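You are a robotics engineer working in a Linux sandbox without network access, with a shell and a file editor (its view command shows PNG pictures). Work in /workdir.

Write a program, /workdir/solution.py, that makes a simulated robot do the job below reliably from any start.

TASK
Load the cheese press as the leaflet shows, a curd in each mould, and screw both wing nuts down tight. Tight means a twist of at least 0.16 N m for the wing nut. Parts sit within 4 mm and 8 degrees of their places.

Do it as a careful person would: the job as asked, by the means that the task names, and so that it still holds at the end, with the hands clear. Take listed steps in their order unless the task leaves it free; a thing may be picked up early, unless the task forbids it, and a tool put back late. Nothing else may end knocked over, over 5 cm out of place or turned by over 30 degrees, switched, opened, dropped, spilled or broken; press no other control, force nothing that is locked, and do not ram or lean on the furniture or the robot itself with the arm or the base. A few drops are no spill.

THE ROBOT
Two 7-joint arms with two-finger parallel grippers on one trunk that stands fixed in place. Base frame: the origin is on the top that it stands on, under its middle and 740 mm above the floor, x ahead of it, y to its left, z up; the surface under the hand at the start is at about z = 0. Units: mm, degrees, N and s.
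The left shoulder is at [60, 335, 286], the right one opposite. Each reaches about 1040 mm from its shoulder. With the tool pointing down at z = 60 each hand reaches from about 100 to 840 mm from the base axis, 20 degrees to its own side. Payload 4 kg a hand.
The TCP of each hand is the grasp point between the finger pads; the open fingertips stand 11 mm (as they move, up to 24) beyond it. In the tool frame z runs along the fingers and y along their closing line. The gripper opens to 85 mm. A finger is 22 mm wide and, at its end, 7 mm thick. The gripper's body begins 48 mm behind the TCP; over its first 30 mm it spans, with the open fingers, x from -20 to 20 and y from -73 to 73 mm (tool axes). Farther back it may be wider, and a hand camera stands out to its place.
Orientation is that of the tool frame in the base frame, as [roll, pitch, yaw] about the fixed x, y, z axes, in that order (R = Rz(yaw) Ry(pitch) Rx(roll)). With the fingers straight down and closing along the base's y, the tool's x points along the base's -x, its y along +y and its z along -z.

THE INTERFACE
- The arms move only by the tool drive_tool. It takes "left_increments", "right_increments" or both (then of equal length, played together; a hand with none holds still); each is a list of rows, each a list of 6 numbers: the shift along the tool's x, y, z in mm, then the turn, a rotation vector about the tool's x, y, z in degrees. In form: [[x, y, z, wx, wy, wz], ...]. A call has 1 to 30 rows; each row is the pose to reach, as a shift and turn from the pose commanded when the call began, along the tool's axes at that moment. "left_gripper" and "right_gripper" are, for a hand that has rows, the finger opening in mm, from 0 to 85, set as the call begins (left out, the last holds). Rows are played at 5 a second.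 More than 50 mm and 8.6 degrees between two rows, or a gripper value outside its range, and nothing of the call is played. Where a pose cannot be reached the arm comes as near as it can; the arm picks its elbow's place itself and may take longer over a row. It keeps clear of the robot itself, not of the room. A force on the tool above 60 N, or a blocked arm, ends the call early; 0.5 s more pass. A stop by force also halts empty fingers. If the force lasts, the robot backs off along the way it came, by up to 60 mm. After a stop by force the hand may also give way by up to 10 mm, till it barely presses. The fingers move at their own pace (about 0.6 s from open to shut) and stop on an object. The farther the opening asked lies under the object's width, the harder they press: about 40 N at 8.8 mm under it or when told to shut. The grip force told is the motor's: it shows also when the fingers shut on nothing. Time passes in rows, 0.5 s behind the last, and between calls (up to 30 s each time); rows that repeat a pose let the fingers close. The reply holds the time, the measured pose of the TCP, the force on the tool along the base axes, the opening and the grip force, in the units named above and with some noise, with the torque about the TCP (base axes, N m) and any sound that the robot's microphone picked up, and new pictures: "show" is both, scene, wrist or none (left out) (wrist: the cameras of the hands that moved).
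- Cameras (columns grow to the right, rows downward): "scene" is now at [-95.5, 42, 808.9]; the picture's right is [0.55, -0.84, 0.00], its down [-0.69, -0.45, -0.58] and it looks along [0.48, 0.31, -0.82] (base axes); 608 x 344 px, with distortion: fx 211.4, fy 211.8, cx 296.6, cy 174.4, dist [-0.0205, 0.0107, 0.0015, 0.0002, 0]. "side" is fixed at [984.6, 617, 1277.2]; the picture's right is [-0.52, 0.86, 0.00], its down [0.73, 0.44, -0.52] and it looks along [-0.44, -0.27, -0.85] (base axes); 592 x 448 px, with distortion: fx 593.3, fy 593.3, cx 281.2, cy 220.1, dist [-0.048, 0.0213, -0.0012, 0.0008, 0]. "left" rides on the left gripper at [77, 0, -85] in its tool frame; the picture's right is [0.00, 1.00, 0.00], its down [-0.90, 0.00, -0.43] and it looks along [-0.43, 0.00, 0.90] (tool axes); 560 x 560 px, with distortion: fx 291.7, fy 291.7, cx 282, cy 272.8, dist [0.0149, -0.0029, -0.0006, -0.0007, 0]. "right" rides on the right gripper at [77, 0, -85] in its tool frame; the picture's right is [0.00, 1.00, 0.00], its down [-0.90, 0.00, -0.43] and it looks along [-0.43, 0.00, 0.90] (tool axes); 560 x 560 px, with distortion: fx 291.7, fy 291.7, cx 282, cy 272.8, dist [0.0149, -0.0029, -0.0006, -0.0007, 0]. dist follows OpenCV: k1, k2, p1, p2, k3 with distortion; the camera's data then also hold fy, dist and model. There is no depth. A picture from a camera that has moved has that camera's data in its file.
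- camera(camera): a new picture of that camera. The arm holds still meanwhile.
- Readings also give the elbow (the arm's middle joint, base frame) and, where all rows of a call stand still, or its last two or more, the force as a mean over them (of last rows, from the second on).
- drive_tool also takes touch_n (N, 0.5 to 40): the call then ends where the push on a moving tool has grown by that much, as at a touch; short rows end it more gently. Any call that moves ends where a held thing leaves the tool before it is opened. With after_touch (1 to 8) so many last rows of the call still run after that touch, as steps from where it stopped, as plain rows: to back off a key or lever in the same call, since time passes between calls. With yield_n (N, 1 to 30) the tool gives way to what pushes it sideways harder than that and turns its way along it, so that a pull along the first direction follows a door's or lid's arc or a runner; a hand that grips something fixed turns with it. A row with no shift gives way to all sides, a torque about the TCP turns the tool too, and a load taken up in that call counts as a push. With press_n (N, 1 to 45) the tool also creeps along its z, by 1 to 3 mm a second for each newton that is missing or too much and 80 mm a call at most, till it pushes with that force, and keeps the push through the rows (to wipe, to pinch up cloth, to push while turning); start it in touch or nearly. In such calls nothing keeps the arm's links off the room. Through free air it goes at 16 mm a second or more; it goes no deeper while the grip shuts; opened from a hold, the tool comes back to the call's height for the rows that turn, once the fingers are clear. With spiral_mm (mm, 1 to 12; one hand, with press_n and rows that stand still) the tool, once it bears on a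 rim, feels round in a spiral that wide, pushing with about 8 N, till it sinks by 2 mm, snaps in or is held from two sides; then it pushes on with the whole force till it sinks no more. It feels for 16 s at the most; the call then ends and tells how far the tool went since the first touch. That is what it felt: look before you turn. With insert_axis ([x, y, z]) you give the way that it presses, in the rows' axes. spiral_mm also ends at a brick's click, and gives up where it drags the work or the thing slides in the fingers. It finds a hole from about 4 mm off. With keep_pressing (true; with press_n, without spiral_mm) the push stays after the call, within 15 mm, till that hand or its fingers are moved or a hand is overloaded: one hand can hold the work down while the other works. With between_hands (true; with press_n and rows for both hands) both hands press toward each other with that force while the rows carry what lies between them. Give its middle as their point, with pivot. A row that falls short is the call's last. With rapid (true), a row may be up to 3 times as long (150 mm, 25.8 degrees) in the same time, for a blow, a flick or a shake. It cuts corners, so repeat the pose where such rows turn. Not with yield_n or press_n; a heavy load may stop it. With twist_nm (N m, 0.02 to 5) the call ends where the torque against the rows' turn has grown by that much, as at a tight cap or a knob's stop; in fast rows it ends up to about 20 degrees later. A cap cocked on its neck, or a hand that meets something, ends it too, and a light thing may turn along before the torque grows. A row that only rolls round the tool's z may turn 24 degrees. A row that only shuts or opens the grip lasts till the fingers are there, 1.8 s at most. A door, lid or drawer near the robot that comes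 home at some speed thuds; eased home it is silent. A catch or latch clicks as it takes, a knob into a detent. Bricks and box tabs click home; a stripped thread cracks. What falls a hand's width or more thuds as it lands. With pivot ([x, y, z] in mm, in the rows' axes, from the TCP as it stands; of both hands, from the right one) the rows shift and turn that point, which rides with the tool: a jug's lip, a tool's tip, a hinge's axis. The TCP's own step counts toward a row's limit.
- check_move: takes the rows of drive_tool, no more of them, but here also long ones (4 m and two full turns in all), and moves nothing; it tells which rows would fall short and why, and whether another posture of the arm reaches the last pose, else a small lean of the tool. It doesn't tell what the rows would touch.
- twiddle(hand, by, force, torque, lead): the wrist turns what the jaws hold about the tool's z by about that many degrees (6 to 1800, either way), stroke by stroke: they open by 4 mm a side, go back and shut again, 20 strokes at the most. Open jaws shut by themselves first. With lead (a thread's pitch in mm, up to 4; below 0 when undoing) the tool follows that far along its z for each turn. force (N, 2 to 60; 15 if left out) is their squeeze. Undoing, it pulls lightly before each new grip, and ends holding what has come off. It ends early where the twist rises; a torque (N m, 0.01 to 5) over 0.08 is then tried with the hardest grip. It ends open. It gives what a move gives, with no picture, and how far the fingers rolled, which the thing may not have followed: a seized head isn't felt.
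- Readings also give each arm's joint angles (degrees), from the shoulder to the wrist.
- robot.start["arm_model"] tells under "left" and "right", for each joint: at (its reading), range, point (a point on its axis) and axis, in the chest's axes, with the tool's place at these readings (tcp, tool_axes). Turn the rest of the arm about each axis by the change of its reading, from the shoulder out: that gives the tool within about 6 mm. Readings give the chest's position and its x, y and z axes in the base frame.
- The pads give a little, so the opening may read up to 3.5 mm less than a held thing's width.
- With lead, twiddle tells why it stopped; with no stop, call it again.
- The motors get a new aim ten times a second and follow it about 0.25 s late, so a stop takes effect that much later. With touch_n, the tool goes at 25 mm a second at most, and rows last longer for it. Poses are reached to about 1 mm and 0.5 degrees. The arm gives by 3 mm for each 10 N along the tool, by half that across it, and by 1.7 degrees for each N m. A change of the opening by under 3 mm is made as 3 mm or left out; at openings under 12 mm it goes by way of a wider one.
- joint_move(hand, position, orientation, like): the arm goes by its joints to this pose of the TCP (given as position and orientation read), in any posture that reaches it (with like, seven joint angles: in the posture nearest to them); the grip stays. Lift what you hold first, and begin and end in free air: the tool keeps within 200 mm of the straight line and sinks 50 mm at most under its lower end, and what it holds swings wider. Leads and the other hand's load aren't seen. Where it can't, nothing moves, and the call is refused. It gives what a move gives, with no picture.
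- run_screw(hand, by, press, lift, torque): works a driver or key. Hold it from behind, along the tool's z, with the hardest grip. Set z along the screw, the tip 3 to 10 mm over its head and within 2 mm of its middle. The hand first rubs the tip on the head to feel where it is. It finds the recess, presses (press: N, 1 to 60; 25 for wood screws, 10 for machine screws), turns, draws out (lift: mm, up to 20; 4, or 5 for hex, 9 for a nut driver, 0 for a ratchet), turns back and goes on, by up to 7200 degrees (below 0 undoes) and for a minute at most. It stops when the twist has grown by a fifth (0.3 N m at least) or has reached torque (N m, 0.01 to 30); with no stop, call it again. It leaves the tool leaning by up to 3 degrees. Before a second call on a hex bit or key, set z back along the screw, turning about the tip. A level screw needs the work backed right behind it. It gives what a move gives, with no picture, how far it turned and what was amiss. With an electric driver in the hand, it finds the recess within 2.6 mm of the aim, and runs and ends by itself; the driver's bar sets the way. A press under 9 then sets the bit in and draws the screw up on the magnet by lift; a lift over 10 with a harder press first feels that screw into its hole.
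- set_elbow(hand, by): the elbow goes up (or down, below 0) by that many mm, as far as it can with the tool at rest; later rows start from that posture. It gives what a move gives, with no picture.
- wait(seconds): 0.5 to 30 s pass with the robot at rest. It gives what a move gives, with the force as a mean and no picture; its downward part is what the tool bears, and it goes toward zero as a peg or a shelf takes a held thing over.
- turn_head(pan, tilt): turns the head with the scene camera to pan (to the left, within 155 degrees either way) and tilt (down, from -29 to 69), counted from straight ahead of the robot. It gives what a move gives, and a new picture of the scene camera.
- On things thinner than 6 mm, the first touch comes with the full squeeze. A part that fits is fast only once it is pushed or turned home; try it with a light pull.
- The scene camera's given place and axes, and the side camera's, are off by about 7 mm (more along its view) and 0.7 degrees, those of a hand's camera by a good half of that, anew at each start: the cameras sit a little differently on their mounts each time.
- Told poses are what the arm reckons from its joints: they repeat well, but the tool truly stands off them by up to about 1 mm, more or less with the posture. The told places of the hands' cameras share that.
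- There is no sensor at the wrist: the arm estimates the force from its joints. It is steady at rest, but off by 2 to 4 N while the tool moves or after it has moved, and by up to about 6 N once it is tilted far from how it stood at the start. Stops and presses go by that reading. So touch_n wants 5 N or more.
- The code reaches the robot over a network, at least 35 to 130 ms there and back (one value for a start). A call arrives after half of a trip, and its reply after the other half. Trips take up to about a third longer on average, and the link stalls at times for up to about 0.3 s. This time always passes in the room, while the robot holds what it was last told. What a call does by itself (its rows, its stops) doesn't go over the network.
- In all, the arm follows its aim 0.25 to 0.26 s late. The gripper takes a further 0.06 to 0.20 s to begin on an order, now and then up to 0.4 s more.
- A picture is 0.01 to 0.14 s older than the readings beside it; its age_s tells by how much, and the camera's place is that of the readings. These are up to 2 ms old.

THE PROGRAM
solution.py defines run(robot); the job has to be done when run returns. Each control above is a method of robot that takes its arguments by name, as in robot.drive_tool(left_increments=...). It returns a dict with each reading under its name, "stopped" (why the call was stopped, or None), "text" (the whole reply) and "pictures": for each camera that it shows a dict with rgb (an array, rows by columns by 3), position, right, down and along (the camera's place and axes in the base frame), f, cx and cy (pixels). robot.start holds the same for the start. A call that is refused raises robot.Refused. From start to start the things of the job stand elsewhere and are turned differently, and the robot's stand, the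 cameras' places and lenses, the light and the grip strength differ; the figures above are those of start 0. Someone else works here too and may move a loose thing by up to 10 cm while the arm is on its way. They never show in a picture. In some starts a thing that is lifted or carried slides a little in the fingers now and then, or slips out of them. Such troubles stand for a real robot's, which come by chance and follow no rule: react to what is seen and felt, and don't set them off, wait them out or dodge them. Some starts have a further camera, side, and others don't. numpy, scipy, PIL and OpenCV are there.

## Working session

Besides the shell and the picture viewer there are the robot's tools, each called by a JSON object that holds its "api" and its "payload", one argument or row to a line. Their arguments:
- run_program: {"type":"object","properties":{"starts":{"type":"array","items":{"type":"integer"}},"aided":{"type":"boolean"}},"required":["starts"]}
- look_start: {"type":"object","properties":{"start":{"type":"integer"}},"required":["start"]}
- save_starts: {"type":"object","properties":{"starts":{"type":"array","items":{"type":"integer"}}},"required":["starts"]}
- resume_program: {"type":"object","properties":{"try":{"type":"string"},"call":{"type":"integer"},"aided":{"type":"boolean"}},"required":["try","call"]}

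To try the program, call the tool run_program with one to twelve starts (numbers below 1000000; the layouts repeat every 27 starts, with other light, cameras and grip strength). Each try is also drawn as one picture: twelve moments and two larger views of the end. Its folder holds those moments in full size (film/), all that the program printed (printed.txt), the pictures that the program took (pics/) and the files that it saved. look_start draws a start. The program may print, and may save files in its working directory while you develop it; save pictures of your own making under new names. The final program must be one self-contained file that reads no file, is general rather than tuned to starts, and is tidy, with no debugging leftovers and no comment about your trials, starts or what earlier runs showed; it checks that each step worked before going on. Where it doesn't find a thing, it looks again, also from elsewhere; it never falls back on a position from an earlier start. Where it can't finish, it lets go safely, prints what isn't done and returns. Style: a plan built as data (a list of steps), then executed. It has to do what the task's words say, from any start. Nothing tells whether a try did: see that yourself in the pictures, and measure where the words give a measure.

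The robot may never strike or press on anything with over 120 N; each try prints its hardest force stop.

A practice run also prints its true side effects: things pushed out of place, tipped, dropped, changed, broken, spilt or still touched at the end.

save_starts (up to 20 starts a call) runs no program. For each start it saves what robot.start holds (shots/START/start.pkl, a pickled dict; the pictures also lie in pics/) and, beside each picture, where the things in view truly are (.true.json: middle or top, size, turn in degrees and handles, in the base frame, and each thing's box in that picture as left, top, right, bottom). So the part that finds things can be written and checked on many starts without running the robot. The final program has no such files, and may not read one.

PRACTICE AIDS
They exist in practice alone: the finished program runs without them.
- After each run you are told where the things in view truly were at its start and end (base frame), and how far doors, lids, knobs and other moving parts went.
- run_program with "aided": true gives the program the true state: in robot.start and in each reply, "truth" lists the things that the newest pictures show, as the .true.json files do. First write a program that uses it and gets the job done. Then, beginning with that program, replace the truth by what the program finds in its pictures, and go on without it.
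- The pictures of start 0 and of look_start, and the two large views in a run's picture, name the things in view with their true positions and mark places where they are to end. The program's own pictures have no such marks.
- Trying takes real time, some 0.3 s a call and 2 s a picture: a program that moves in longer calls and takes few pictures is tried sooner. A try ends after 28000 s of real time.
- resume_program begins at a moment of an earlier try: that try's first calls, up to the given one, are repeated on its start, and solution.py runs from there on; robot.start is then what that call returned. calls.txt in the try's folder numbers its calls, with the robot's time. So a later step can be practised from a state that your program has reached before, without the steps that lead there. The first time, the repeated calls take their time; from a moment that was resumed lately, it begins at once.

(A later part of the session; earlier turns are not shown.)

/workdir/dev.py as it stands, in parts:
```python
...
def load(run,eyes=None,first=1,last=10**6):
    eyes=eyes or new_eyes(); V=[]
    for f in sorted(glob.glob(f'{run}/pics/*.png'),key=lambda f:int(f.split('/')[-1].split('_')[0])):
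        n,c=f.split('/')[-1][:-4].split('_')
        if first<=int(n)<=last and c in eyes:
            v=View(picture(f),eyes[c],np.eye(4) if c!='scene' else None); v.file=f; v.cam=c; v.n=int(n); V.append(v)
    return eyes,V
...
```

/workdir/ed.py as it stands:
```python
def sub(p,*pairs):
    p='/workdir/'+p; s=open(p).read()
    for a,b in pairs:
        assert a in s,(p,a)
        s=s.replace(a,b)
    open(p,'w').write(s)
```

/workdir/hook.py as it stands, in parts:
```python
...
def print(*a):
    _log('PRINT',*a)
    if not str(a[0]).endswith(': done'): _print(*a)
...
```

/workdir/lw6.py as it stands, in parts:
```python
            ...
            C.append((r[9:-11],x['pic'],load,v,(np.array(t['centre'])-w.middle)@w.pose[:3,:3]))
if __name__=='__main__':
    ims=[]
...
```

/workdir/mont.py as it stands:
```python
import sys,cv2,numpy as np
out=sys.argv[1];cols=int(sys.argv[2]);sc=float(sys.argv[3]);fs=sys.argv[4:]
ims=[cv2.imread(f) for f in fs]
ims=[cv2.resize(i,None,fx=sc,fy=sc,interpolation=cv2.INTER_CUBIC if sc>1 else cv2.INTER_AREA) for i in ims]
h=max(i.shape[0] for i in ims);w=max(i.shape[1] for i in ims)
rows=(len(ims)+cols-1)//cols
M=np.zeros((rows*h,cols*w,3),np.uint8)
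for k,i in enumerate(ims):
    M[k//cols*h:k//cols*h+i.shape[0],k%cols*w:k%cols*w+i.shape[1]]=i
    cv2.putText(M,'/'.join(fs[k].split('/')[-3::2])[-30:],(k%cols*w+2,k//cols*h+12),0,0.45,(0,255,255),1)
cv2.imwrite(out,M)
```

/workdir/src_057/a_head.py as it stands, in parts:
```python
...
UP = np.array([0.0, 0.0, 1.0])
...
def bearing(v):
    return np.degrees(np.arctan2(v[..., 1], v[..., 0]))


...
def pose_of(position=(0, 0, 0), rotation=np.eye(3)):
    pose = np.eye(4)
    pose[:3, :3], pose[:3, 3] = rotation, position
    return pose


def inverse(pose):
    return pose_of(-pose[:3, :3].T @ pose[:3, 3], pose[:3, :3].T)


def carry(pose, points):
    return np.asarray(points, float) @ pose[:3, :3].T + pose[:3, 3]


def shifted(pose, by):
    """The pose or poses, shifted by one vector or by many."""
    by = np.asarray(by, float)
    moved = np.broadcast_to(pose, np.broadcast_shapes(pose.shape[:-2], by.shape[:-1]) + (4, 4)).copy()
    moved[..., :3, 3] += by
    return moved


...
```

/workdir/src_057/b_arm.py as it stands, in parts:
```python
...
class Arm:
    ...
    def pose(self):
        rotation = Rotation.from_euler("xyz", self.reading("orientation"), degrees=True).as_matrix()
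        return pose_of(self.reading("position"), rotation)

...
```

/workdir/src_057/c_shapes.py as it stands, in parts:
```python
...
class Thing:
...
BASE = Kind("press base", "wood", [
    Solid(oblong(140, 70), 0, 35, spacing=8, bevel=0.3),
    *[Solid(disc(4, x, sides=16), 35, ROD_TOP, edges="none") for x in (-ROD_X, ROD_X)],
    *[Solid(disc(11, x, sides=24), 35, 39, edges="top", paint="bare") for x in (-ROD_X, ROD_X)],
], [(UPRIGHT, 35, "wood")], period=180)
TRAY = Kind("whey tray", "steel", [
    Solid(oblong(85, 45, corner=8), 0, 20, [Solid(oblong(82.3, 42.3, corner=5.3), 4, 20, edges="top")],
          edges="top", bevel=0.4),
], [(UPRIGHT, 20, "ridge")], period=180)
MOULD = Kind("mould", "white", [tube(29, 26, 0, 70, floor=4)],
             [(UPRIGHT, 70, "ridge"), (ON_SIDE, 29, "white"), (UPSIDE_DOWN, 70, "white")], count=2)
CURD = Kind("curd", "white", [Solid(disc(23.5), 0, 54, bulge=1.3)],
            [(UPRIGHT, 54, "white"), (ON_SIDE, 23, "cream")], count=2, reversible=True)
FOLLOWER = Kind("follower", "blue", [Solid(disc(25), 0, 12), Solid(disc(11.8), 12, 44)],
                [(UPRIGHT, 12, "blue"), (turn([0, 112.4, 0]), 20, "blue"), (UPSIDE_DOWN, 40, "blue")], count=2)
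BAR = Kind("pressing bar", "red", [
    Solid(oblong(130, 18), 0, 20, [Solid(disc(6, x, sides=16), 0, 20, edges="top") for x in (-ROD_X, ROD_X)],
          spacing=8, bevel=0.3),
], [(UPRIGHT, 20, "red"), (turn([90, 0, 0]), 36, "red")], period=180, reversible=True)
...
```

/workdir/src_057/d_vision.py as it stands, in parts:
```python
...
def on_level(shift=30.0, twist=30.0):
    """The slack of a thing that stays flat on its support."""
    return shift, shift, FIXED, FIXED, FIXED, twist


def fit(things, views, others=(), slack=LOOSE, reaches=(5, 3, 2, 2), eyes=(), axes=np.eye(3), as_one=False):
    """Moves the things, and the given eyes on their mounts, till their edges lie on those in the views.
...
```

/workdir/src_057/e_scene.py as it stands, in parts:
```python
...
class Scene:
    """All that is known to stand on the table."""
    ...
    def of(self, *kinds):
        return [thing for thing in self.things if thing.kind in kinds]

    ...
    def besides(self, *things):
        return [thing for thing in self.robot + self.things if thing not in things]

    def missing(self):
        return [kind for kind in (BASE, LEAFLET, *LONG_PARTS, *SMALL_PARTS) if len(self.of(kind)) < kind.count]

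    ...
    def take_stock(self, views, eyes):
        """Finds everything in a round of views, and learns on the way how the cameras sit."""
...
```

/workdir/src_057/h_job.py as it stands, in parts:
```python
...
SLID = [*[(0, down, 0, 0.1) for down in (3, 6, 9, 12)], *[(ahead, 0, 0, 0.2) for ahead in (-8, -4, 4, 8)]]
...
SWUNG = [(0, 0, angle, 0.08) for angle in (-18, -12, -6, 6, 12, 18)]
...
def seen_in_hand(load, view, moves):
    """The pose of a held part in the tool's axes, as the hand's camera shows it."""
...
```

```bash
cd /workdir && sed -n 225,334p src/d_vision.py; cat st.py; cat hook.py
```

```text
        for yaw in yaws:
            score = cv2.filter2D(layer, -1, self.stencil(kind, kind.resting(rotation, 0, 0, yaw), paint),
                                 borderType=cv2.BORDER_CONSTANT)
            best_yaw[score > best] = yaw
            best = np.maximum(best, score)
        found = []
        if where is not None:
            best[~where] = -1
        for _ in range(count):
            _, score, _, (column, row) = cv2.minMaxLoc(best)
            if score > 0.1:
                x, y = self.low + self.cell * np.array([column, row])
                found.append(Thing(kind, kind.resting(rotation, x, y, best_yaw[row, column], support), look=score))
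            cv2.circle(best, (column, row), int(min(kind.radius, 40) / self.cell), -1, -1)
        return found


def trace(thing, view, others, reach):
    """Looks for the thing's edges near where they should be. For each visible sample it returns the point,
    how its pixel moves across the edge per mm, the offset found in pixels, the edge's strength and its trust."""
    origin, rotation = view.pose[:3, 3], thing.pose[:3, :3]
    points, first, second = np.moveaxis(thing.kind.edges @ rotation.T, 1, 0)
    points = points + thing.pose[:3, 3]
    sight = unit(origin - points)
    facing = [(normal * sight).sum(1) for normal in (first, second)]
    outline = (facing[0] > 0) != (facing[1] > 0)
    shading = (first - second) @ view.up
    crease = (np.minimum(*facing) > 0) & (np.abs(shading) > 0.5) & (np.abs((first * second).sum(1)) < 0.5)
    keep = np.flatnonzero((outline | crease) & view.shows(points))
    for other in [thing, *view.load, *others]:
        if len(keep):
            keep = keep[~other.hides(origin, points[keep])]
    if len(keep) < 6:
        return None
    points, first, second, outline, shading = (a[keep] for a in (points, first, second, outline, shading))
    inward = np.where(outline[:, None], -first - second, np.where(shading[:, None] > 0, -second, -first))
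    across = unit(np.cross(np.cross(first, second), sight[keep]))
    across *= np.sign((across * inward).sum(1))[:, None]
    pixels, local = view.project(points)
    normal = across @ view.pose[:3, :2]
    rate = across * (view.lens[0, 0] / local[:, 2] / np.linalg.norm(normal, axis=1))[:, None]
    offsets = np.arange(-reach - 1.5, reach + 1.6, 0.5)
    profiles = sample(view.tones, pixels[:, None] + unit(normal)[:, None] * offsets[:, None])
    profiles[..., 0] = np.exp(profiles[..., 0])
    tone = np.where(outline[:, None], thing.kind.edge_tones[keep], TONES["steel"])
    profiles = (profiles * tone[:, None]).sum(-1)
    slopes, offsets = profiles[:, 4:] - profiles[:, :-4], offsets[2:-2]
    before, middle, after = slopes[:, :-2], slopes[:, 1:-1], slopes[:, 2:]
    peaks = np.where((middle >= before) & (middle > after), np.clip(middle, 0, 0.6), 0)
    best = np.arange(len(keep)), (peaks * np.exp(-0.5 * (offsets[1:-1] / reach) ** 2)).argmax(1)
    bend = np.maximum(2 * middle[best] - before[best] - after[best], 1e-6)
    offset = offsets[1:-1][best[1]] + np.clip(0.25 * (after[best] - before[best]) / bend, -0.25, 0.25)
    underneath = np.minimum(first @ view.up, second @ view.up) < -0.8
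    return points, rate, offset, np.clip((peaks[best] - 0.04) / 0.2, 0, 1), np.where(underneath, view.shadowed, 1)


def agreement(offset):
    """How well an edge found so many pixels off bears out the expected one."""
    return np.clip(2.5 - 1.25 * np.abs(offset), 0, 1)


FIXED = 0.001
LOOSE = (30, 30, 6, 15, 15, 30)


def on_level(shift=30.0, twist=30.0):
    """The slack of a thing that stays flat on its support."""
    return shift, shift, FIXED, FIXED, FIXED, twist


def fit(things, views, others=(), slack=LOOSE, reaches=(5, 3, 2, 2), eyes=(), axes=np.eye(3), as_one=False):
    """Moves the things, and the given eyes on their mounts, till their edges lie on those in the views.
    slack tells how far a thing may shift along and turn about the axes. Sets each thing's score."""
    leaders = {thing: things[0] if as_one else thing for thing in things}
    blocks = {item: slice(6 * i, 6 * i + 6) for i, item in enumerate([*dict.fromkeys(leaders.values()), *eyes])}
    both = np.kron(np.eye(2), axes)
    stiffness = np.kron(np.eye(len(blocks)), both @ np.diag(np.array(slack, float) ** -2) @ both.T)
    moved = np.zeros(6 * len(blocks))
    for eye in eyes:
        stiffness[blocks[eye], blocks[eye]] = np.diag(eye.slack ** -2)
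        moved[blocks[eye]] = np.r_[eye.mount[:3, 3], Rotation.from_matrix(eye.mount[:3, :3]).as_rotvec(degrees=True)]
    for reach in reaches:
        matrix, vector = stiffness.copy(), -stiffness @ moved
        pivots = {thing: leader.middle for thing, leader in leaders.items()}
        for thing, leader in leaders.items():
            hiders, agreed, thing.sight = [t for t in [*things, *others] if t is not thing], 0.0, 0.0
            for view in views:
                traced = trace(thing, view, hiders, reach)
                if traced is None:
                    continue
                points, rate, offset, strength, trust = traced
                rows = np.zeros((len(points), len(moved)))
                rows[:, blocks[leader]] = np.c_[rate, np.radians(np.cross(points - pivots[thing], rate))]
                if view.eye in blocks:
                    lever = np.radians(np.cross(points - view.pose[:3, 3], rate))
                    rows[:, blocks[view.eye]] = -np.c_[rate @ view.pose[:3, :3], lever @ view.pose[:3, :3]]
                weight = strength * trust / (1 + (offset / (0.3 * reach)) ** 2) * min(1, 40 / trust.sum()) * 2
                matrix += rows.T @ (rows * weight[:, None])
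                vector += rows.T @ (offset * weight)
                agreed += (strength * trust * agreement(offset)).sum()
                thing.sight += trust.sum()
            thing.score = agreed / (thing.sight + 8)
        step = np.linalg.solve(matrix, vector)
        moved += step
        for thing, leader in leaders.items():
            thing.pose = nudged(thing.pose, pivots[thing], step[blocks[leader]])
        for eye in eyes:
            eye.mount = eye.mount @ pose_of(step[blocks[eye]][:3], turn(step[blocks[eye]][3:]))


from dev import *
import pickle
KINDS={k.name:k for k in NAMES.values()}
class Run:
    def __init__(s,run):
        s.run='runs/'+run if '/' not in run else run
        s.S=pickle.load(open(s.run+'/states.pkl','rb'))
        s.files=[f for f in sorted(glob.glob(s.run+'/pics/*.png'),key=lambda f:int(f.split('/')[-1].split('_')[0])) if not f.split('/')[-1].startswith('000')]
        s.eyes=new_eyes(); s.by={x['pic']:x for x in s.S}
        n=[x['pic'] for x in s.S if x['by'][0]=='round_of_views'][:26:2]
        for p in n: s.view(p)
    def view(s,pic):
        x=s.by[pic]; f=s.files[pic-1]; assert x['side'] in f,(f,x['side'])
        eye=s.eyes[x['side']]; eye.mount=x['mount'].copy(); v=View(picture(f),eye,x['tool']); v.x=x
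        if x['held']: v.load=[Thing(KINDS[x['held'][0]],x['tool']@x['held'][1])]
        return v
    def scene(s,pic):
        sc=Scene([np.array([60,335,286.]),np.array([60,-335,286.])])
        for k,p,n in s.by[pic]['things']:
            t=Thing(KINDS[k],p.copy()); sc.things.append(t)
            if n: sc.placed[n]=t
        sc.margin=np.full((500,375),100,np.float32)
        return sc
    def true(s,pic,thing):
        c=[t for t in s.by[pic]['truth'] if NAMES[t['name']] is thing.kind]
        return min(c,key=lambda t:np.linalg.norm(thing.middle-t['centre'])) if c else None
def overlay(v,things,others,centre,half,size=560,reach=3):
    uv,l=v.project(centre); sc=size/(2*half)
    im=cv2.resize(v.rgb[...,::-1].copy(),None,fx=sc,fy=sc,interpolation=cv2.INTER_CUBIC)
    for t in things:
        tr=trace(t,v,[o for o in [*things,*others] if o is not t],reach)
        if tr is None: continue
        for (u,w),o,s in zip(v.project(tr[0])[0],tr[2],tr[3]):
            c=(128,128,128) if s<.3 else (0,255,0) if abs(o)<.7 else (0,0,255) if o>0 else (255,0,0)
            cv2.circle(im,(int(((u+.5)*sc-.5)*8),int(((w+.5)*sc-.5)*8)),10,c,-1,shift=3)
    return cv2.getRectSubPix(im,(size,size),tuple(map(float,(uv+.5)*sc-.5)))
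def ortho(v,pose,z,xr,yr,s=6):
    X,Y=np.meshgrid(np.arange(xr[0],xr[1],1/s),np.arange(yr[1],yr[0],-1/s))
    im=sample(v.rgb,v.project(carry(pose,np.stack([X,Y,X*0+z],-1)))[0])[...,::-1].copy()
    for x in range(xr[0],xr[1],5):
        cv2.line(im,(int((x-xr[0])*s),0),(int((x-xr[0])*s),6),(0,255,255))
        if x%10==0: cv2.putText(im,str(x),(int((x-xr[0])*s)-8,18),0,.4,(0,255,255))
    for y in range(yr[0],yr[1],5):
        cv2.line(im,(0,int((yr[1]-y)*s)),(6,int((yr[1]-y)*s)),(0,255,255))
        if y%10==0: cv2.putText(im,str(y),(8,int((yr[1]-y)*s)+4),0,.4,(0,255,255))
    return im

import pickle, sys, time, traceback
np.set_printoptions(suppress=True, precision=1, linewidth=220)
_N={'cheese follower':FOLLOWER,'cheese mould':MOULD,'cheese press base':BASE,'coil spring':SPRING,'fresh curd':CURD,'leaflet':LEAFLET,'pressing bar':BAR,'thick washer':WASHER,'whey tray':TRAY,'wing nut':NUT,'slate board':SLATE,'peg board':PEG_BOARD}
class _D: trail=[]; calls=0; pics=0; truth=[]; states=[]; job=None; f=None; t=0
def _log(*a):
    if _D.f is None: _D.f=open('log.txt','w')
    _D.f.write(f'[{_D.calls} p{_D.pics} {_D.t:.0f}s] '+' '.join(f'{x:.2f}' if isinstance(x,float) else str(x) for x in a)+'\n'); _D.f.flush()
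_print=print
def print(*a):
    _log('PRINT',*a)
    if not str(a[0]).endswith(': done'): _print(*a)
_call=Link.call
def _c(self,name,**k):
    r=_call(self,name,**k); _D.calls+=1; _D.t=r.get('time',_D.t)
    if r.get('pictures'): _D.pics+=1; _D.truth=r.get('truth',[])
    if r.get('stopped'): _log('  stop',r['stopped'][:70],'z',[r[s+'_position'][2] for s in('left','right')])
    if name=='check_move' and 'fall short' in r['text']: _log('  check',r['text'][:300])
    _D.trail.append({'name':name,'args':{a:b for a,b in k.items() if 'incre' not in a},**{a:b for a,b in r.items() if a not in('pictures','truth','text')},**({'text':r['text']} if name=='set_elbow' else {})})
    for key in r:
        if 'sound' in key or 'heard' in key: _log('  sound',r[key])
    return r
Link.call=_c
def _err(th):
    c=[t for t in _D.truth if _N[t['name']] is th.kind]
    if not c: return ''
    t=min(c,key=lambda t:np.linalg.norm(th.middle-t['centre']))
    m=th.middle if th.kind is not BASE else np.r_[th.middle[:2],t['centre'][2]]
    return f"err {m-t['centre']} ttilt {t['tilt']}"+(f" dyaw {(bearing(th.pose[:3,0])-t['yaw']+45)%90-45:.1f}" if th.kind.period else '')
_look=Bench.look
def _l(self):
    v=_look(self); sc=self.scene; names={id(t):n for n,t in sc.placed.items()}; fr=sys._getframe(1); st=[]
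    while fr: st.append(fr.f_code.co_name); fr=fr.f_back
    _D.states.append(dict(call=_D.calls,pic=_D.pics,by=[s for s in st if s[0] not in'_<'][:3],side=self.working.side,tool=v.tool,mount=v.eye.mount.copy(),tints=None,
        things=[(t.kind.name,t.pose.copy(),names.get(id(t))) for t in sc.things],held=self.grasp and (self.grasp.part.kind.name,self.grasp.held.copy()),truth=_D.truth,step=getattr(_D,'step',None)))
    pickle.dump(_D.states,open('states.pkl','wb')) if _D.pics%25==0 else 0
    return v
Bench.look=_l
def _wrap(cls,name,before=None,after=None):
    f=getattr(cls,name)
    def _g(self,*a,**k):
        b=before(self,*a,**k) if before else None
        r=f(self,*a,**k)
        if after: after(self,r,b,*a,**k)
        return r
    setattr(cls,name,_g)
def _adv(s,step): _D.step=step.name; _log('=====',step)
_wrap(Job,'fit_part',_adv); _wrap(Job,'tighten',_adv,lambda s,r,b,step:_log(' tight',r,s.scene.placed[step.name].pose[:3,3]))
_wrap(Bench,'survey',None,lambda s,r,b:_log('survey',len(s.scene.things),[k.name for k in s.scene.missing()],[e.mount[:3,3] for e in s.eyes.values()]))
_wrap(Planner,'choose',None,lambda s,r,b,*a:r and _log('plan',r.grasp.arm.side,r.grasp.part.middle,'tilt',round(r.grasp.part.tilt),'hl',np.array(heading_and_lean(r.grasp.pose)),'final' if r.final else r.goal[:3,3],'hl',np.array(heading_and_lean(r.goal)),float(r.cost)))
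_wrap(Scene,'refine',lambda s,t,*a:t.middle,lambda s,r,b,t,v,*a:_D.states and _D.states[-1]['by'][0]=='approach' and len(a)>0 and _log(' refine',t.kind.name,float(t.score),t.middle-b,'tilt',float(t.tilt),_err(t)))
_wrap(Hands,'pick',None,lambda s,r,b,*a:_log(' picked w',s.working.width,'F',s.working.reading('grasp_force'),'strain',float(s.working.strain())))
_fit=fit
def fit(things,*a,**k):
    _fit(things,*a,**k); _D.scores=[*getattr(_D,'scores',[])[-14:],[t.score for t in things]]
_sih=seen_in_hand
def seen_in_hand(load,view,m):
    p=_sih(load,view,m); sc=[x[0] for x in _D.scores[-len(m)-1:]]
    _log(' hold',float(sc[0]),*[float(max([0]+[c for c,h in zip(sc[1:],m) if h[i]])) for i in (1,0,2)],'d',carry(p,load.kind.middle)-load.middle,'rot',Rotation.from_matrix(p[:3,:3]@load.pose[:3,:3].T).as_rotvec(degrees=True),_err(Thing(load.kind,view.tool@p))); return p
_wrap(Scene,'fit_press',lambda s,v,u:u.middle,lambda s,r,b,v,u:_log(' press',r,*[f'{max(x):.2f}/{sum(x):.2f}' for x in _D.scores[-2-(r and u.kind is not BASE):]],u.kind.name,'d',(u.middle-b)[:2],_err(u)))
_wrap(Hands,'lower',None,lambda s,r,b,*a,**k:(abs(r)>.01 or k) and _log(' lower',k,float(r),'F',s.working.reading('ft_force')))
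_wrap(Hands,'offer',None,lambda s,r,b,*a,**k:r or _log(' OFFER failed'))
_wrap(Job,'seated',None,lambda s,r,b,step,p,v:_log(' seated',len(v),float(r.score),r.pose[:3,3]-s.planner.seat(step)[:3,3],_err(r)))
_rock=rock
def rock(t,*a):
    r=_rock(t,*a)
    if sys._getframe(1).f_code.co_name=='in_place': _log(' askew',float(r.score),r.middle-t.middle,float(r.tilt))
    return r
_wrap(Hands,'start_thread',None,lambda s,r,b,*a:_log(' thread',r,s.working.pose[:3,3],s.working.reading('ft_force')))
_wrap(Arm,'roll',None,lambda s,r,b,by,*a,**k:(by>0 or by==-10) and _log(' roll',float(by),'Tz',s.reading('wrist_torque')[2],'w',s.width,'q7',s.reading('joint angles')[6],s.reading('ft_force')))
_wrap(Arm,'play',None,lambda s,r,b,p,*a,**k:k.get('rest')==3 and sys._getframe(2).f_code.co_name=='start_thread' and _log('  rest',s.pose[:3,3],s.reading('ft_force')))
_wrap(Scene,'search',None,lambda s,r,b,kind,v,around,radius,*a:_log(' search',kind.name,len(v),radius,r and (r.middle,round(r.tilt),round(r.score,2),round(r.look,2),_err(r))))
_co=Job.carry_out
def _co2(s):
    try: _co(s)
    except Trouble: raise
    except Exception: _log(traceback.format_exc()); _print(traceback.format_exc()[-600:]); raise
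Job.carry_out=_co2
_run=run
def run(robot):
    t0=time.process_time()
    try: _run(robot)
    except Exception: _log(traceback.format_exc()); _print(traceback.format_exc()[-600:])
    finally:
        pickle.dump(_D.states,open('states.pkl','wb')); pickle.dump(_D.trail,open('trail.pkl','wb')); _log('END cpu',time.process_time()-t0)
_lu=lined_up
def lined_up(t,v,o):
    p=_lu(t,v,o)
    if not o: _log(' lined',t.kind.name,float((inverse(t.pose)@p)[0,3]))
    return p
```

```bash
cd /workdir && cat dev.py && cat > t2042.py <<'E'
from dev import *
run='runs/058_start2042'
eyes,V=load(run,last=64)
sc=Scene([np.array([60,335,286.]),np.array([60,-335,286.])])
sc.take_stock(V,eyes.values())
print(len(sc.things),[k.name for k in sc.missing()])
base=sc.of(BASE)[0]; sc.placed['base']=base; print(base.pose[:3,3],bearing(base.pose[:3,0])); base.pose=shifted(base.pose,[-.7,0,0])
tray=sc.of(TRAY)[0]; tray.pose=shifted(base.pose,35*UP); sc.placed['tray']=tray
for k,n,z in((MOULD,'mould',39),(CURD,'curd',43),(FOLLOWER,'follower',97)):
    m=sc.of(k); m[0].pose=pose_of([358,-133,z]); m[1].pose=pose_of([374,-212,z]); sc.placed['first '+n],sc.placed['second '+n]=m
bar=sc.of(BAR)[0]
def views(*ns): return [load(run,eyes,n,n)[1][0] for n in ns]
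if __name__=='__main__':
  v=views(328)[0]; held=inverse(v.tool)@bar.pose; sc.things.remove(bar)
  for n in(334,336,338,352,354,356):
    v=views(n)[0]; held=seen_in_hand(Thing(BAR,held),v,SLID+SWUNG); v.load=[Thing(BAR,v.tool@held)]
    print(n,'bar in base',carry(inverse(base.pose),v.load[0].pose[:3,3]))
    for slack, reaches in ((0.3, (5, 3, 2, 2)), (10, (16, 10, 5, 3, 2))):
        g=[replace(t) for t in sc.placed.values()]
        fit(g,[v],sc.besides(*sc.placed.values()),on_level(slack,slack),reaches,as_one=True)
        print('  ',carry(inverse(base.pose),g[0].pose[:3,3]),bearing(g[0].pose[:3,0]).round(1),[(t.kind.name,round(float(t.score),2),round(t.sight)) for t in g if t.sight])
E
python3 t2042.py
```

```text
import glob,json,sys,time,types,numpy as np,cv2
np.set_printoptions(suppress=True,precision=2,linewidth=200)
src=''.join(open(f).read() for f in sorted(glob.glob('/workdir/src/*.py')))
open('/tmp/sol_dev.py','w').write(src); sys.path.insert(0,'/tmp')
from sol_dev import *
import sol_dev as S
from cam import hcat,vcat
NAMES={'cheese follower':FOLLOWER,'cheese mould':MOULD,'cheese press base':BASE,'coil spring':SPRING,'fresh curd':CURD,'leaflet':LEAFLET,'pressing bar':BAR,'thick washer':WASHER,'whey tray':TRAY,'wing nut':NUT,'slate board':SLATE,'peg board':PEG_BOARD}
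def picture(f):
    d=json.load(open(f.replace('.png','.json'))); d['rgb']=cv2.imread(f)[...,::-1]; return d
def new_eyes(): return {'left':Eye(3,.4),'right':Eye(3,.4),'scene':Eye(7,.7)}
def load(run,eyes=None,first=1,last=10**6):
    eyes=eyes or new_eyes(); V=[]
    for f in sorted(glob.glob(f'{run}/pics/*.png'),key=lambda f:int(f.split('/')[-1].split('_')[0])):
        n,c=f.split('/')[-1][:-4].split('_')
        if first<=int(n)<=last and c in eyes:
            v=View(picture(f),eyes[c],np.eye(4) if c!='scene' else None); v.file=f; v.cam=c; v.n=int(n); V.append(v)
    return eyes,V
def truth(run):
    out=[]
    for t in json.load(open(run+'/survey.json'))['truth']:
        k=NAMES[t['name']]; R=turn([90,0,0]) if k is NUT else ON_SIDE if t['tilt']==90 else UPRIGHT
        th=Thing(k,k.resting(R,*t['centre'][:2],t['yaw'],t['foot_top_z'][0])); th.t=t; out.append(th)
    return out
def draw(view,things,scale=1,col=(0,255,0),reach=None):
    im=cv2.resize(view.rgb[...,::-1].copy(),None,fx=scale,fy=scale,interpolation=cv2.INTER_CUBIC)
    for t in things:
        tr=trace(t,view,[o for o in things if o is not t],reach or 2)
        if tr is None: continue
        for (u,v),o,s in zip(view.project(tr[0])[0],tr[2],tr[3]):
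            c=col if (s>.5 and abs(o)<1.2) else (0,0,255)
            cv2.circle(im,(int(((u+.5)*scale-.5)*8),int(((v+.5)*scale-.5)*8)),4 if scale>1 else 1,c,-1,shift=3)
    return im
def crop(view,things,thing,size=250,half=None):
    uv,l=view.project(thing.middle); h=half or max(20,int(thing.kind.radius*1.3*view.lens[0,0]/l[2])); s=size/(2*h)
    return cv2.getRectSubPix(draw(view,things,s),(size,size),tuple(map(float,(uv+.5)*s-.5)))
18 []
[ 366.3  -172.48   -0.  ] 101.58214873326584
334 bar in base [-344.81  113.04    0.  ]
   [0.02 0.02 0.  ] 101.6 [('press base', 0.03, 101), ('whey tray', 0.02, 158), ('mould', 0.01, 86), ('mould', 0.0, 97), ('follower', 0.01, 82), ('follower', 0.01, 89)]
   [0.32 0.83 0.  ] 102.9 [('press base', 0.07, 99), ('whey tray', 0.02, 157), ('mould', 0.01, 86), ('mould', 0.0, 97), ('follower', 0.01, 82), ('follower', 0.01, 89)]
336 bar in base [-344.81  113.04    0.  ]
   [0.01 0.59 0.  ] 101.6 [('press base', 0.29, 100), ('whey tray', 0.01, 156), ('mould', 0.01, 85), ('mould', 0.01, 97), ('curd', 0.0, 7), ('follower', 0.02, 81), ('follower', 0.0, 89)]
   [-1.21  1.74  0.  ] 101.3 [('press base', 0.34, 97), ('whey tray', 0.02, 156), ('mould', 0.01, 85), ('mould', 0.01, 97), ('curd', 0.0, 7), ('follower', 0.01, 81), ('follower', 0.0, 89)]
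338 bar in base [-344.81  113.04    0.  ]
   [ 0.01 -0.64 -0.  ] 101.6 [('press base', 0.33, 100), ('whey tray', 0.02, 156), ('mould', 0.01, 85), ('mould', 0.01, 97), ('curd', 0.0, 4), ('follower', 0.01, 81), ('follower', 0.0, 89)]
   [-0.19 -1.32  0.  ] 101.3 [('press base', 0.35, 99), ('whey tray', 0.02, 156), ('mould', 0.01, 85), ('mould', 0.01, 97), ('curd', 0.0, 7), ('follower', 0.01, 81), ('follower', 0.0, 89)]
352 bar in base [-344.81  113.04    0.  ]
   [ 0.01 -0.62 -0.  ] 101.6 [('press base', 0.3, 97), ('whey tray', 0.02, 156), ('mould', 0.01, 86), ('mould', 0.0, 97), ('curd', 0.0, 5), ('follower', 0.01, 81), ('follower', 0.01, 89)]
   [ 0.88 -1.94  0.  ] 101.3 [('press base', 0.33, 99), ('whey tray', 0.01, 156), ('mould', 0.01, 86), ('mould', 0.01, 97), ('follower', 0.01, 81), ('follower', 0.01, 89)]
354 bar in base [-344.81  113.04    0.  ]
   [ 0.   -0.67 -0.  ] 101.7 [('press base', 0.33, 101), ('whey tray', 0.01, 156), ('mould', 0.0, 86), ('mould', 0.01, 97), ('follower', 0.01, 82), ('follower', 0.0, 89)]
   [-0.31 -1.22  0.  ] 101.6 [('press base', 0.33, 103), ('whey tray', 0.01, 156), ('mould', 0.01, 86), ('mould', 0.01, 97), ('follower', 0.01, 82), ('follower', 0.0, 89)]
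356 bar in base [-344.81  113.04    0.  ]
   [ 0.01 -0.64 -0.  ] 101.7 [('press base', 0.33, 105), ('whey tray', 0.02, 156), ('mould', 0.01, 85), ('mould', 0.0, 97), ('curd', 0.0, 5), ('follower', 0.01, 82), ('follower', 0.01, 89)]
   [-0.53 -1.21  0.  ] 101.6 [('press base', 0.33, 105), ('whey tray', 0.02, 156), ('mould', 0.01, 85), ('mould', 0.01, 97), ('curd', 0.0, 4), ('follower', 0.01, 82), ('follower', 0.01, 89)]
```

```bash
cd /workdir && python3 - <<'E'
from ed import sub
sub('dev.py',("v.file=f;","v.tool=v.tool if c=='scene' else v.told@inverse(MOUNT); v.file=f;"),("def new_eyes","_a=np.radians(25.5); MOUNT=pose_of([77,0,-85],np.array([[0,1,0],[-np.cos(_a),0,-np.sin(_a)],[-np.sin(_a),0,np.cos(_a)]]).T)\ndef new_eyes"))
E
python3 t2042.py; ls runs | wc -l; ls runs/*/states.pkl | cut -d/ -f2 | cut -c1-3 | uniq -c | tr '\n' ' '
```

```text
18 []
[ 366.3  -172.48   -0.  ] 101.58214873326584
334 bar in base [  0.56  -2.16 241.37]
   [0. 0. 0.] 101.6 []
   [0. 0. 0.] 101.6 []
336 bar in base [  0.88  -5.96 242.05]
   [0.01 1.38 0.  ] 101.3 [('press base', 0.8, 33)]
   [ 0.01  1.74 -0.  ] 101.3 [('press base', 0.8, 33)]
338 bar in base [  0.51  -9.15 242.24]
   [-0.   -1.01 -0.  ] 101.4 [('press base', 0.8, 33)]
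   [-0.01 -1.28  0.  ] 101.3 [('press base', 0.8, 33)]
352 bar in base [  1.41 -11.96 242.36]
   [-0.01 -1.4  -0.  ] 101.5 [('press base', 0.78, 33)]
   [-0.01 -1.89  0.  ] 101.3 [('press base', 0.78, 33)]
354 bar in base [  0.55 -15.41 242.52]
   [-0.03 -0.97 -0.  ] 101.7 [('press base', 0.79, 34)]
   [-1.89 -1.23  0.  ] 101.6 [('press base', 0.81, 34)]
356 bar in base [ -4.26 -18.36 241.71]
   [-0.01 -0.98 -0.  ] 101.6 [('press base', 0.8, 35)]
   [-0.44 -1.23  0.  ] 101.6 [('press base', 0.8, 35)]
269
      3 020       4 021       6 022       3 023       8 024       1 030       1 031       8 032       8 033       3 034       6 035       3 036       8 037      10 038      10 039      10 040      10 041       4 042       4 043      10 044      10 045      10 046      10 047       8 051       8 055       7 056 
```

```bash
cd /workdir; for f in runs/04[4-7]*/log.txt runs/051*/log.txt; do awk -v f=$(echo $f | cut -d/ -f2) '/=====/{on=($0 ~ /the bar/)} on&&/ plan /{match($0,/hl \[[^]]*\]/); l=substr($0,RSTART,RLENGTH)} on&&/ press /{n++; if(n==1){sub(/.*press True/,""); sub(/press base/,""); sub(/ttilt.*dyaw/,""); s=$0}} on&&/OFFER/{k++} END{print f, l, n, k+0, s}' $f; done | tr -s ' ' | cut -c1-130 | head -50; ls runs/058_start2045/pics | grep png | tr '\n' ' ' | cut -c380-1300
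```

```text
044_start128 hl [-99.8 -0. ] 3 0 0.87/0.87 0.87/0.87 d [-0.1 -0. ] err [-0.5 0.7 0. ] 0.3
044_start132 hl [-54.9 -12. ] 4 0 0.89/0.89 0.89/0.89 d [ 0.2 -0. ] err [0.4 1.2 0. ] 0.2
044_start135 hl [-78.8 -0. ] 3 0 0.82/0.82 0.84/0.84 d [-0.7 -0.2] err [1.1 0.2 0. ] -0.5
044_start136 hl [-98.7 24. ] 3 0 0.79/1.39 0.78/1.38 d [-0.3 0.2] err [ 0.3 -0.3 0. ] 0.3
044_start137 hl [-86.6 12. ] 5 0 0.81/0.81 0.83/0.83 d [0.1 0.3] err [-1.3 -2. 0. ] -0.0
044_start138 hl [-94.6 -0. ] 3 0 0.81/1.58 0.81/1.58 d [-0.2 -0.1] err [-0.8 0.4 0. ] 0.2
044_start139 hl [177.7 24. ] 3 0 0.81/0.81 0.81/0.81 d [-0.1 -0.1] err [ 0.7 -1.1 0. ] 0.2
044_start140 hl [ 30.1 -12. ] 3 0 0.78/0.78 0.80/0.80 d [-0.8 -0. ] err [-1.5 1.3 0. ] -0.2
044_start141 0 
044_start142 hl [74.5 24. ] 3 0 0.82/0.82 0.82/0.82 d [-0.1 0.2] err [-1.4 1.1 0. ] 0.2
045_start143 hl [-90. -0.] 5 0 0.81/0.81 0.81/0.81 d [ 0.1 -0.1] err [-0.2 -0.4 0. ] -0.5
045_start144 hl [-78.4 -12. ] 3 0 0.81/0.81 0.81/0.81 d [-0.3 0. ] err [0.6 0.1 0. ] 0.2
045_start145 hl [-110.4 -12. ] 3 0 0.80/0.80 0.80/0.80 d [-0.1 -0. ] err [ 0.1 -0.9 0. ] 0.5
045_start146 hl [-15.7 24. ] 3 0 0.81/0.81 0.82/0.82 d [-0.1 0.2] err [-0.8 -0.3 0. ] -0.1
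045_start147 hl [-98.7 -0. ] 3 0 0.85/0.85 0.85/0.85 d [-0.2 0.2] err [-0.6 -0.2 0. ] 0.1
045_start148 hl [-88.2 -0. ] 4 0 0.85/0.85 0.86/0.86 d [-1. -0.1] err [-0.4 -0. 0. ] -0.1
045_start149 hl [-99.7 -12. ] 3 0 0.80/0.80 0.80/0.80 d [-0.5 -0.1] err [-0.7 -0.7 0. ] -0.0
045_start150 hl [-70.2 -12. ] 4 0 0.78/0.78 0.73/0.73 d [-0.3 -0. ] err [-0.3 2.1 0. ] 0.4
045_start151 hl [-103.2 -0. ] 3 0 0.84/1.61 0.83/1.62 d [-0.2 0.3] err [0.8 0.1 0. ] 0.1
045_start152 hl [-82. -12.] 4 0 0.80/0.80 0.79/0.79 d [-0. -0.] err [ 0.2 -0.6 0. ] 0.3
046_start148 hl [-88.2 -0. ] 3 0 0.88/0.88 0.88/0.88 d [-0.5 -0. ] err [-0.7 -1. 0. ] -0.2
046_start153 hl [-93.5 -0. ] 5 0 0.81/0.81 0.82/0.82 d [0.5 0.2] err [-0.5 -0.8 0. ] -0.4
046_start154 hl [-77.7 -0. ] 3 0 0.82/0.82 0.82/0.82 d [-0. 0.1] err [-1. -0.8 0. ] 0.0
046_start155 hl [-100.9 -0. ] 4 0 0.76/0.76 0.84/0.84 d [-0.4 0.1] err [-0.5 -0.1 0. ] 0.4
046_start156 hl [-64.5 -0. ] 5 0 0.83/0.83 0.84/0.84 d [-0.1 -0.2] err [1.4 0.4 0. ] -0.4
046_start157 hl [-81. -12.] 3 0 0.80/0.80 0.81/0.81 d [-0.9 -0.1] err [-0.3 0.1 0. ] -0.4
046_start158 hl [-99.5 -12. ] 4 0 0.81/0.81 0.81/0.81 d [0.2 0.1] err [-1.2 0.8 0. ] -0.1
046_start159 hl [-50.6 -12. ] 3 0 0.81/0.81 0.81/0.81 d [-1.3 0. ] err [-0.3 0.7 0. ] -0.2
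046_start160 hl [-80.9 12. ] 3 0 0.81/0.81 0.82/0.82 d [0.1 0.1] err [ 0.1 -0.5 0. ] 0.5
046_start161 hl [-34.5 0. ] 3 0 0.83/0.83 0.86/0.86 d [-0. -0.1] err [ 0.2 -0.3 0. ] 0.2
047_start115 0 
047_start125 0 
047_start128 0 
047_start153 0 
047_start156 0 
047_start157 0 
047_start48 0 
047_start59 0 
047_start69 0 
047_start98 0 
051_start162 0 
051_start163 0 
051_start164 0 
051_start165 0 
051_start166 0 
051_start167 0 
051_start168 0 
051_start2020 0 
left.png 108_left.png 122_left.png 128_left.png 130_left.png 146_left.png 158_left.png 162_left.png 165_left.png 242_left.png 246_left.png 253_left.png 260_left.png 267_left.png 270_left.png 273_left.png 282_left.png 288_left.png 290_left.png 293_left.png 295_left.png 297_left.png 299_left.png 301_left.png 303_left.png 305_left.png 308_left.png 311_right.png 313_right.png 315_right.png 317_right.png 319_right.png 321_right.png 323_right.png 326_right.png 331_left.png 333_left.png 355_left.png 358_left.png 366_left.png 369_left.png 373_left.png 381_left.png 383_left.png 412_right.png 421_left.png 423_left.png 441_left.png 446_left.png 453_left.png 459_left.png 463_left.png 467_left.png 469_left.png 482_left.png 491_left.png 497_left.png 499_left.png 513_left.png 521_left.png 525_left.png 527_left.png 537_left.png 542_left.png 550_left.png 551_left.png 560_right.png 562_right.png 573_right.png 581_right.png 59
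```

```bash
cd /workdir && P=runs/058_start2045/pics; python3 mont.py /tmp/m.png 5 0.5 $P/162_left.png $P/165_left.png $P/242_left.png $P/246_left.png $P/331_left.png $P/333_left.png $P/355_left.png $P/358_left.png $P/381_left.png $P/383_left.png $P/412_right.png $P/421_left.png $P/423_left.png $P/441_left.png $P/463_left.png; awk '$1>=125 && $1<=215 {printf "%s:%s%s ", $1,$2,substr($4,1,1)}' runs/058_start2045/calls.txt; cat exp3.py | head -70
```

```text
125:227.4d 126:230.1d 127:236.5d 128:237.7d 129:238.7d 130:240.3d 131:241.9d 132:242.0c 133:242.8c 134:245.7d 135:248.3d 136:248.4c 137:250.1d 138:250.2c 139:251.4d 140:252.2d 141:253.1d 142:253.9d 143:256.1d 144:256.9d 145:258.5d 146:259.6w 147:260.6d 148:261.7w 149:262.8w 150:263.9w 151:265.3d 152:266.4w 153:266.5c 154:269.5d 155:272.5d 156:273.6w 157:274.6w 158:275.7w 159:276.8w 160:277.9w 161:279.0w 162:280.1w 163:281.2w 164:282.3w 165:283.3w 166:284.4w 167:285.6w 168:286.6w 169:287.7w 170:288.8w 171:289.9w 172:291.0w 173:292.1w 174:293.2w 175:294.3w 176:295.3w 177:296.4w 178:297.5w 179:298.6w 180:299.7w 181:300.8w 182:301.8w 183:302.9w 184:304.0w 185:305.1w 186:306.2w 187:307.3w 188:308.4w 189:309.4w 190:310.5w 191:311.6w 192:312.7w 193:313.8w 194:314.9w 195:316.0w 196:317.1w 197:318.2w 198:319.3w 199:320.3w 200:321.4w 201:322.5w 202:323.6w 203:324.7w 204:325.8w 205:326.9w 206:328.1d 207:329.5d 208:329.6c 209:331.8d 210:331.9c 211:332.0c 212:335.0d 213:337.9d 214:337.9c 215:340.8d 
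def _run(robot):
    job=Job(robot,PLAN); T=robot.start['truth']; rng=np.random.default_rng(1)
    sc=job.scene; sc.margin=np.full((500,375),100,np.float32)
    T=list(T)+list(job.link.call("turn_head", pan=0, tilt=60)['truth'])
    for t in {(t['name'],*np.round(t['centre'])):t for t in T}.values():
        k=_N[t['name']]; sc.things.append(Thing(k,k.resting(UPRIGHT,*t['centre'][:2],t['yaw'],max(0,t['foot_top_z'][0]))))
    for arm in job.arms:
        arm.move(shifted(arm.aim, max(0, 370 - arm.aim[2, 3]) * UP)); arm.swing_to(arm.parking)
    def goto(part,name):
        for _ in range(2):
            g=cheapest([g for a in job.arms for g in job.planner.grasps(a,part,(0,))])
            if not g: return
            try: job.travel(g.arm,shifted(g.pose,40*UP),g.opening)
            except Trouble: return
            c=min([np.array(t['centre']) for t in job.link.call('camera',camera=g.arm.side)['truth'] if t['name']==name],key=lambda c:np.linalg.norm(c-part.middle))
            if np.linalg.norm(c-part.middle)<3: return g
            part.pose=shifted(part.pose,(c-part.middle)*[1,1,0])
    def rd(arm,s=None): return f"{arm.width}/{arm.reading('grasp_force')}{'!' if s else ''}"
    for part in sc.of(FOLLOWER):
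        g=goto(part,'cheese follower')
        if not g: continue
        arm=g.arm; arm.move(g.pose,5); arm.grip(14); _log('R shut',rd(arm))
        for w in (25,24.5,24,23.5,23,22.5,22,21,20,18,23,22.5,22,21):
            arm.grip(36); o=[rd(arm)]
            o.append(rd(arm,arm.play([shifted(g.pose,1*UP)],w,rest=0)))
            for _ in range(3): o.append(rd(arm,arm.play([g.pose],rest=0)))
            _log('R',w,*o)
        arm.grip(40); arm.move(shifted(g.pose,100*UP)); break
    for part in sc.of(CURD):
        g=goto(part,'fresh curd')
        if not g: continue
        arm=g.arm; arm.move(g.pose,5); _log('C new')
        for n in range(6):
            arm.play([g.pose]*2,70); o=[rd(arm)]
            o.append(rd(arm,arm.play([shifted(g.pose,3*UP)],41.7,rest=0))); t0=_D.t; p0=_D.pics
            ts=[job.link.call('camera',camera=arm.side) for _ in range(14)]
            for _ in range(3): o.append(rd(arm,arm.play([shifted(g.pose,3*UP)],rest=0)))
            _log('C',p0,*o,'|',t0,ts[0]['taken'],ts[-1]['taken'])
        arm.grip(63); arm.move(shifted(g.pose,100*UP))
```

View /tmp/m.png

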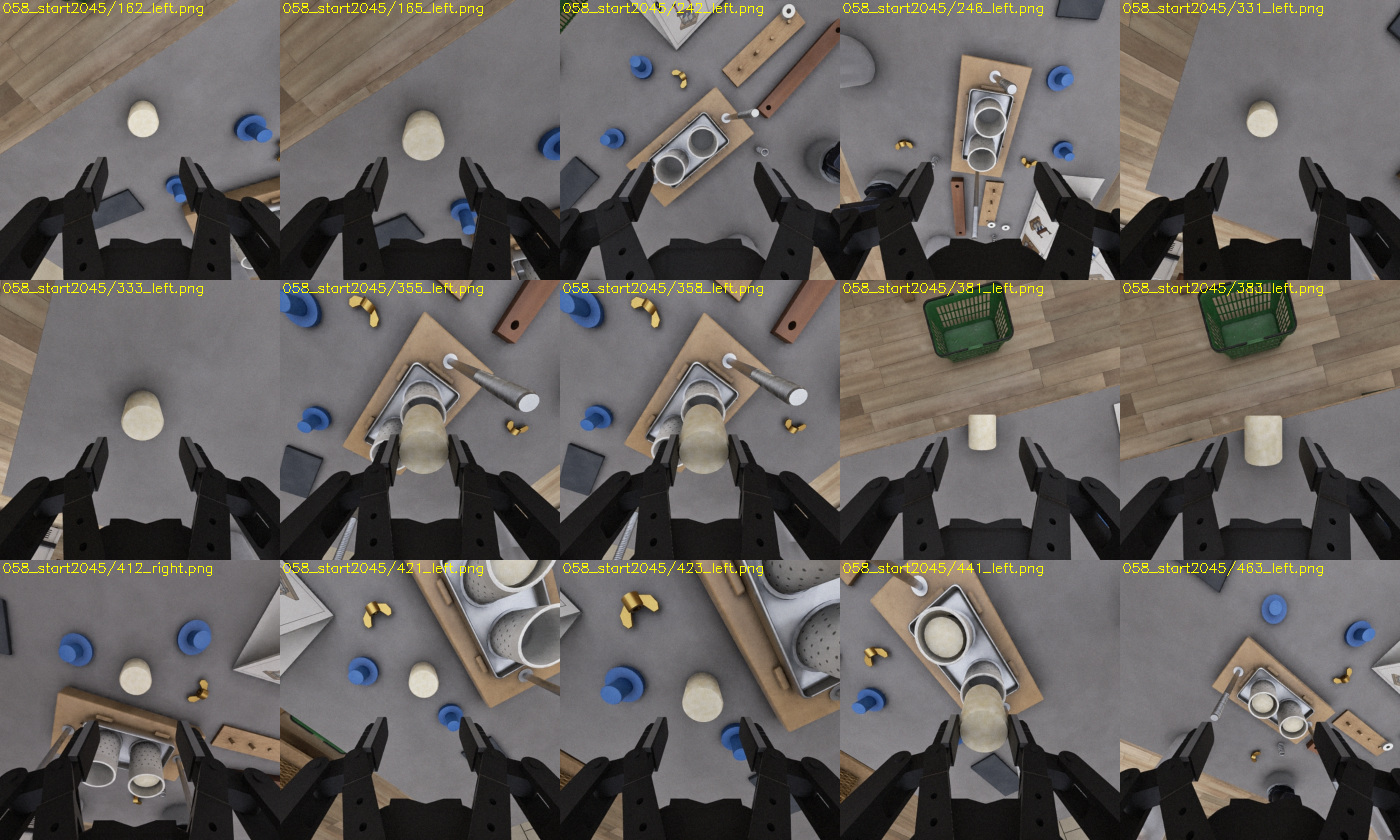

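```bash
cd /workdir && awk '$1>=275 && $1<=400 {printf "%s%s ", $1,substr($4,1,2)}' runs/058_start2045/calls.txt; cat > solution.py <<'E'
def run(robot):
    s=robot.start
    print(s['left_position'],s['left_gripper_width'],s['left_grasp_force'],s['text'][-200:])
    r=robot.turn_head(pan=15,tilt=55)
    for t in r['truth']:
        if 'curd' in t['name']: print(t)
E
```

```text
275ca 276dr 277ca 278dr 279ca 280dr 281ca 282dr 283ca 284dr 285ca 286dr 287ca 288dr 289jo 290ch 291dr 292ca 293dr 294ca 295dr 296dr 297dr 298dr 299dr 300dr 301dr 302dr 303dr 304wa 305wa 306dr 307wa 308dr 309wa 310ch 311dr 312dr 313dr 314wa 315ca 316dr 317wa 318ca 319dr 320dr 321dr 322dr 323dr 324dr 325ca 326ch 327dr 328ca 329ch 330dr 331dr 332ca 333dr 334dr 335ch 336dr 337dr 338dr 339ca 340dr 341ca 342dr 343dr 344dr 345dr 346dr 347dr 348wa 349dr 350wa 351wa 352wa 353dr 354wa 355wa 356wa 357ch 358dr 359dr 360dr 361dr 362dr 363dr 364dr 365ch 366dr 367dr 368dr 369ca 370dr 371dr 372dr 373jo 374ch 375dr 376dr 377ca 378dr 379ca 380dr 381dr 382dr 383dr 384dr 385dr 386dr 387wa 388dr 389wa 390dr 391wa 392ch 393dr 394wa 395wa 396wa 397ca 398dr 399wa 400wa 
```

{"api": "resume_program", "payload": {
  "try": "058_start2045",
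  "call": 207,
  "aided": true
}}

```text
start 2045: the program ran to its end; ended at 331 s after 1 calls; force stops 0; side effects: none; picture: runs/059_start2045/film.png
truly, at the start (base frame, mm): cheese press base middle [315.0, 147.0, 109.0], turned -110.0 degrees; whey tray middle [258.0, 483.0, 10.0], turned 151.0 degrees; pressing bar middle [179.0, -142.0, 10.0], turned -101.0 degrees; cheese mould middle [431.0, 531.0, 35.0], turned -150.0 degrees; fresh curd middle [666.0, 161.0, 27.0], turned 90.0 degrees; cheese follower middle [490.0, 222.0, 22.0], turned -74.0 degrees; coil spring middle [273.0, -323.0, 20.0], turned 87.0 degrees; thick washer middle [275.0, -234.0, 12.0], turned 12.0 degrees; cheese mould middle [428.0, 429.0, 35.0], turned 105.0 degrees; fresh curd middle [350.0, 625.0, 27.0], turned 51.0 degrees; cheese follower middle [509.0, 36.0, 22.0], turned 68.0 degrees; coil spring middle [159.0, 65.0, 20.0], turned 135.0 degrees; thick washer middle [324.0, -270.0, 4.0], turned -111.0 degrees; wing nut middle [92.0, 126.0, 10.0], turned -2.0 degrees; wing nut middle [417.0, 11.0, 10.0], turned 154.0 degrees; slate board middle [538.0, 401.0, 4.0], turned -104.0 degrees
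truly, at the end (base frame, mm): cheese press base middle [315.0, 147.0, 109.0], turned -110.0 degrees; whey tray middle [314.0, 147.0, 45.0], turned 71.0 degrees; pressing bar middle [179.0, -142.0, 10.0], turned -101.0 degrees; cheese mould middle [328.0, 184.0, 74.0], turned 153.0 degrees; fresh curd middle [718.0, 134.0, 24.0], turned 61.0 degrees; cheese follower middle [490.0, 222.0, 22.0], turned -74.0 degrees; coil spring middle [273.0, -323.0, 20.0], turned 87.0 degrees; thick washer middle [275.0, -234.0, 12.0], turned 12.0 degrees; cheese mould middle [300.0, 110.0, 74.0], turned 44.0 degrees; fresh curd middle [350.0, 625.0, 27.0], turned 51.0 degrees; cheese follower middle [509.0, 36.0, 22.0], turned 68.0 degrees; coil spring middle [159.0, 65.0, 20.0], turned 135.0 degrees; thick washer middle [324.0, -270.0, 4.0], turned -111.0 degrees; wing nut middle [92.0, 126.0, 10.0], turned -2.0 degrees; wing nut middle [417.0, 11.0, 10.0], turned 154.0 degrees; peg board middle [284.0, -148.0, 12.0], turned -107.0 degrees
[301.0, 108.6, 265.0] 57.6 0.1 , 707.0]
left joints allow a turn about the tool's z of: [220.0, -200.0]
chest position: [-0.1, -0.2, 285.8]
chest axes: [[1.0, 0.0, 0.0], [0.0, 1.0, 0.0], [0.0, 0.0, 1.0]]
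head pan, tilt: [0.0, 59.9]
{'name': 'fresh curd', 'centre': [718.0, 134.0, 24.0], 'size': [48.0, 48.0, 54.0], 'yaw': 61.0, 'tilt': 90, 'foot_top_z': [-8.0, 56.0]}
{'name': 'fresh curd', 'centre': [350.0, 625.0, 27.0], 'size': [48.0, 48.0, 54.0], 'yaw': 51.0, 'tilt': 0, 'foot_top_z': [0.0, 54.0]}
```

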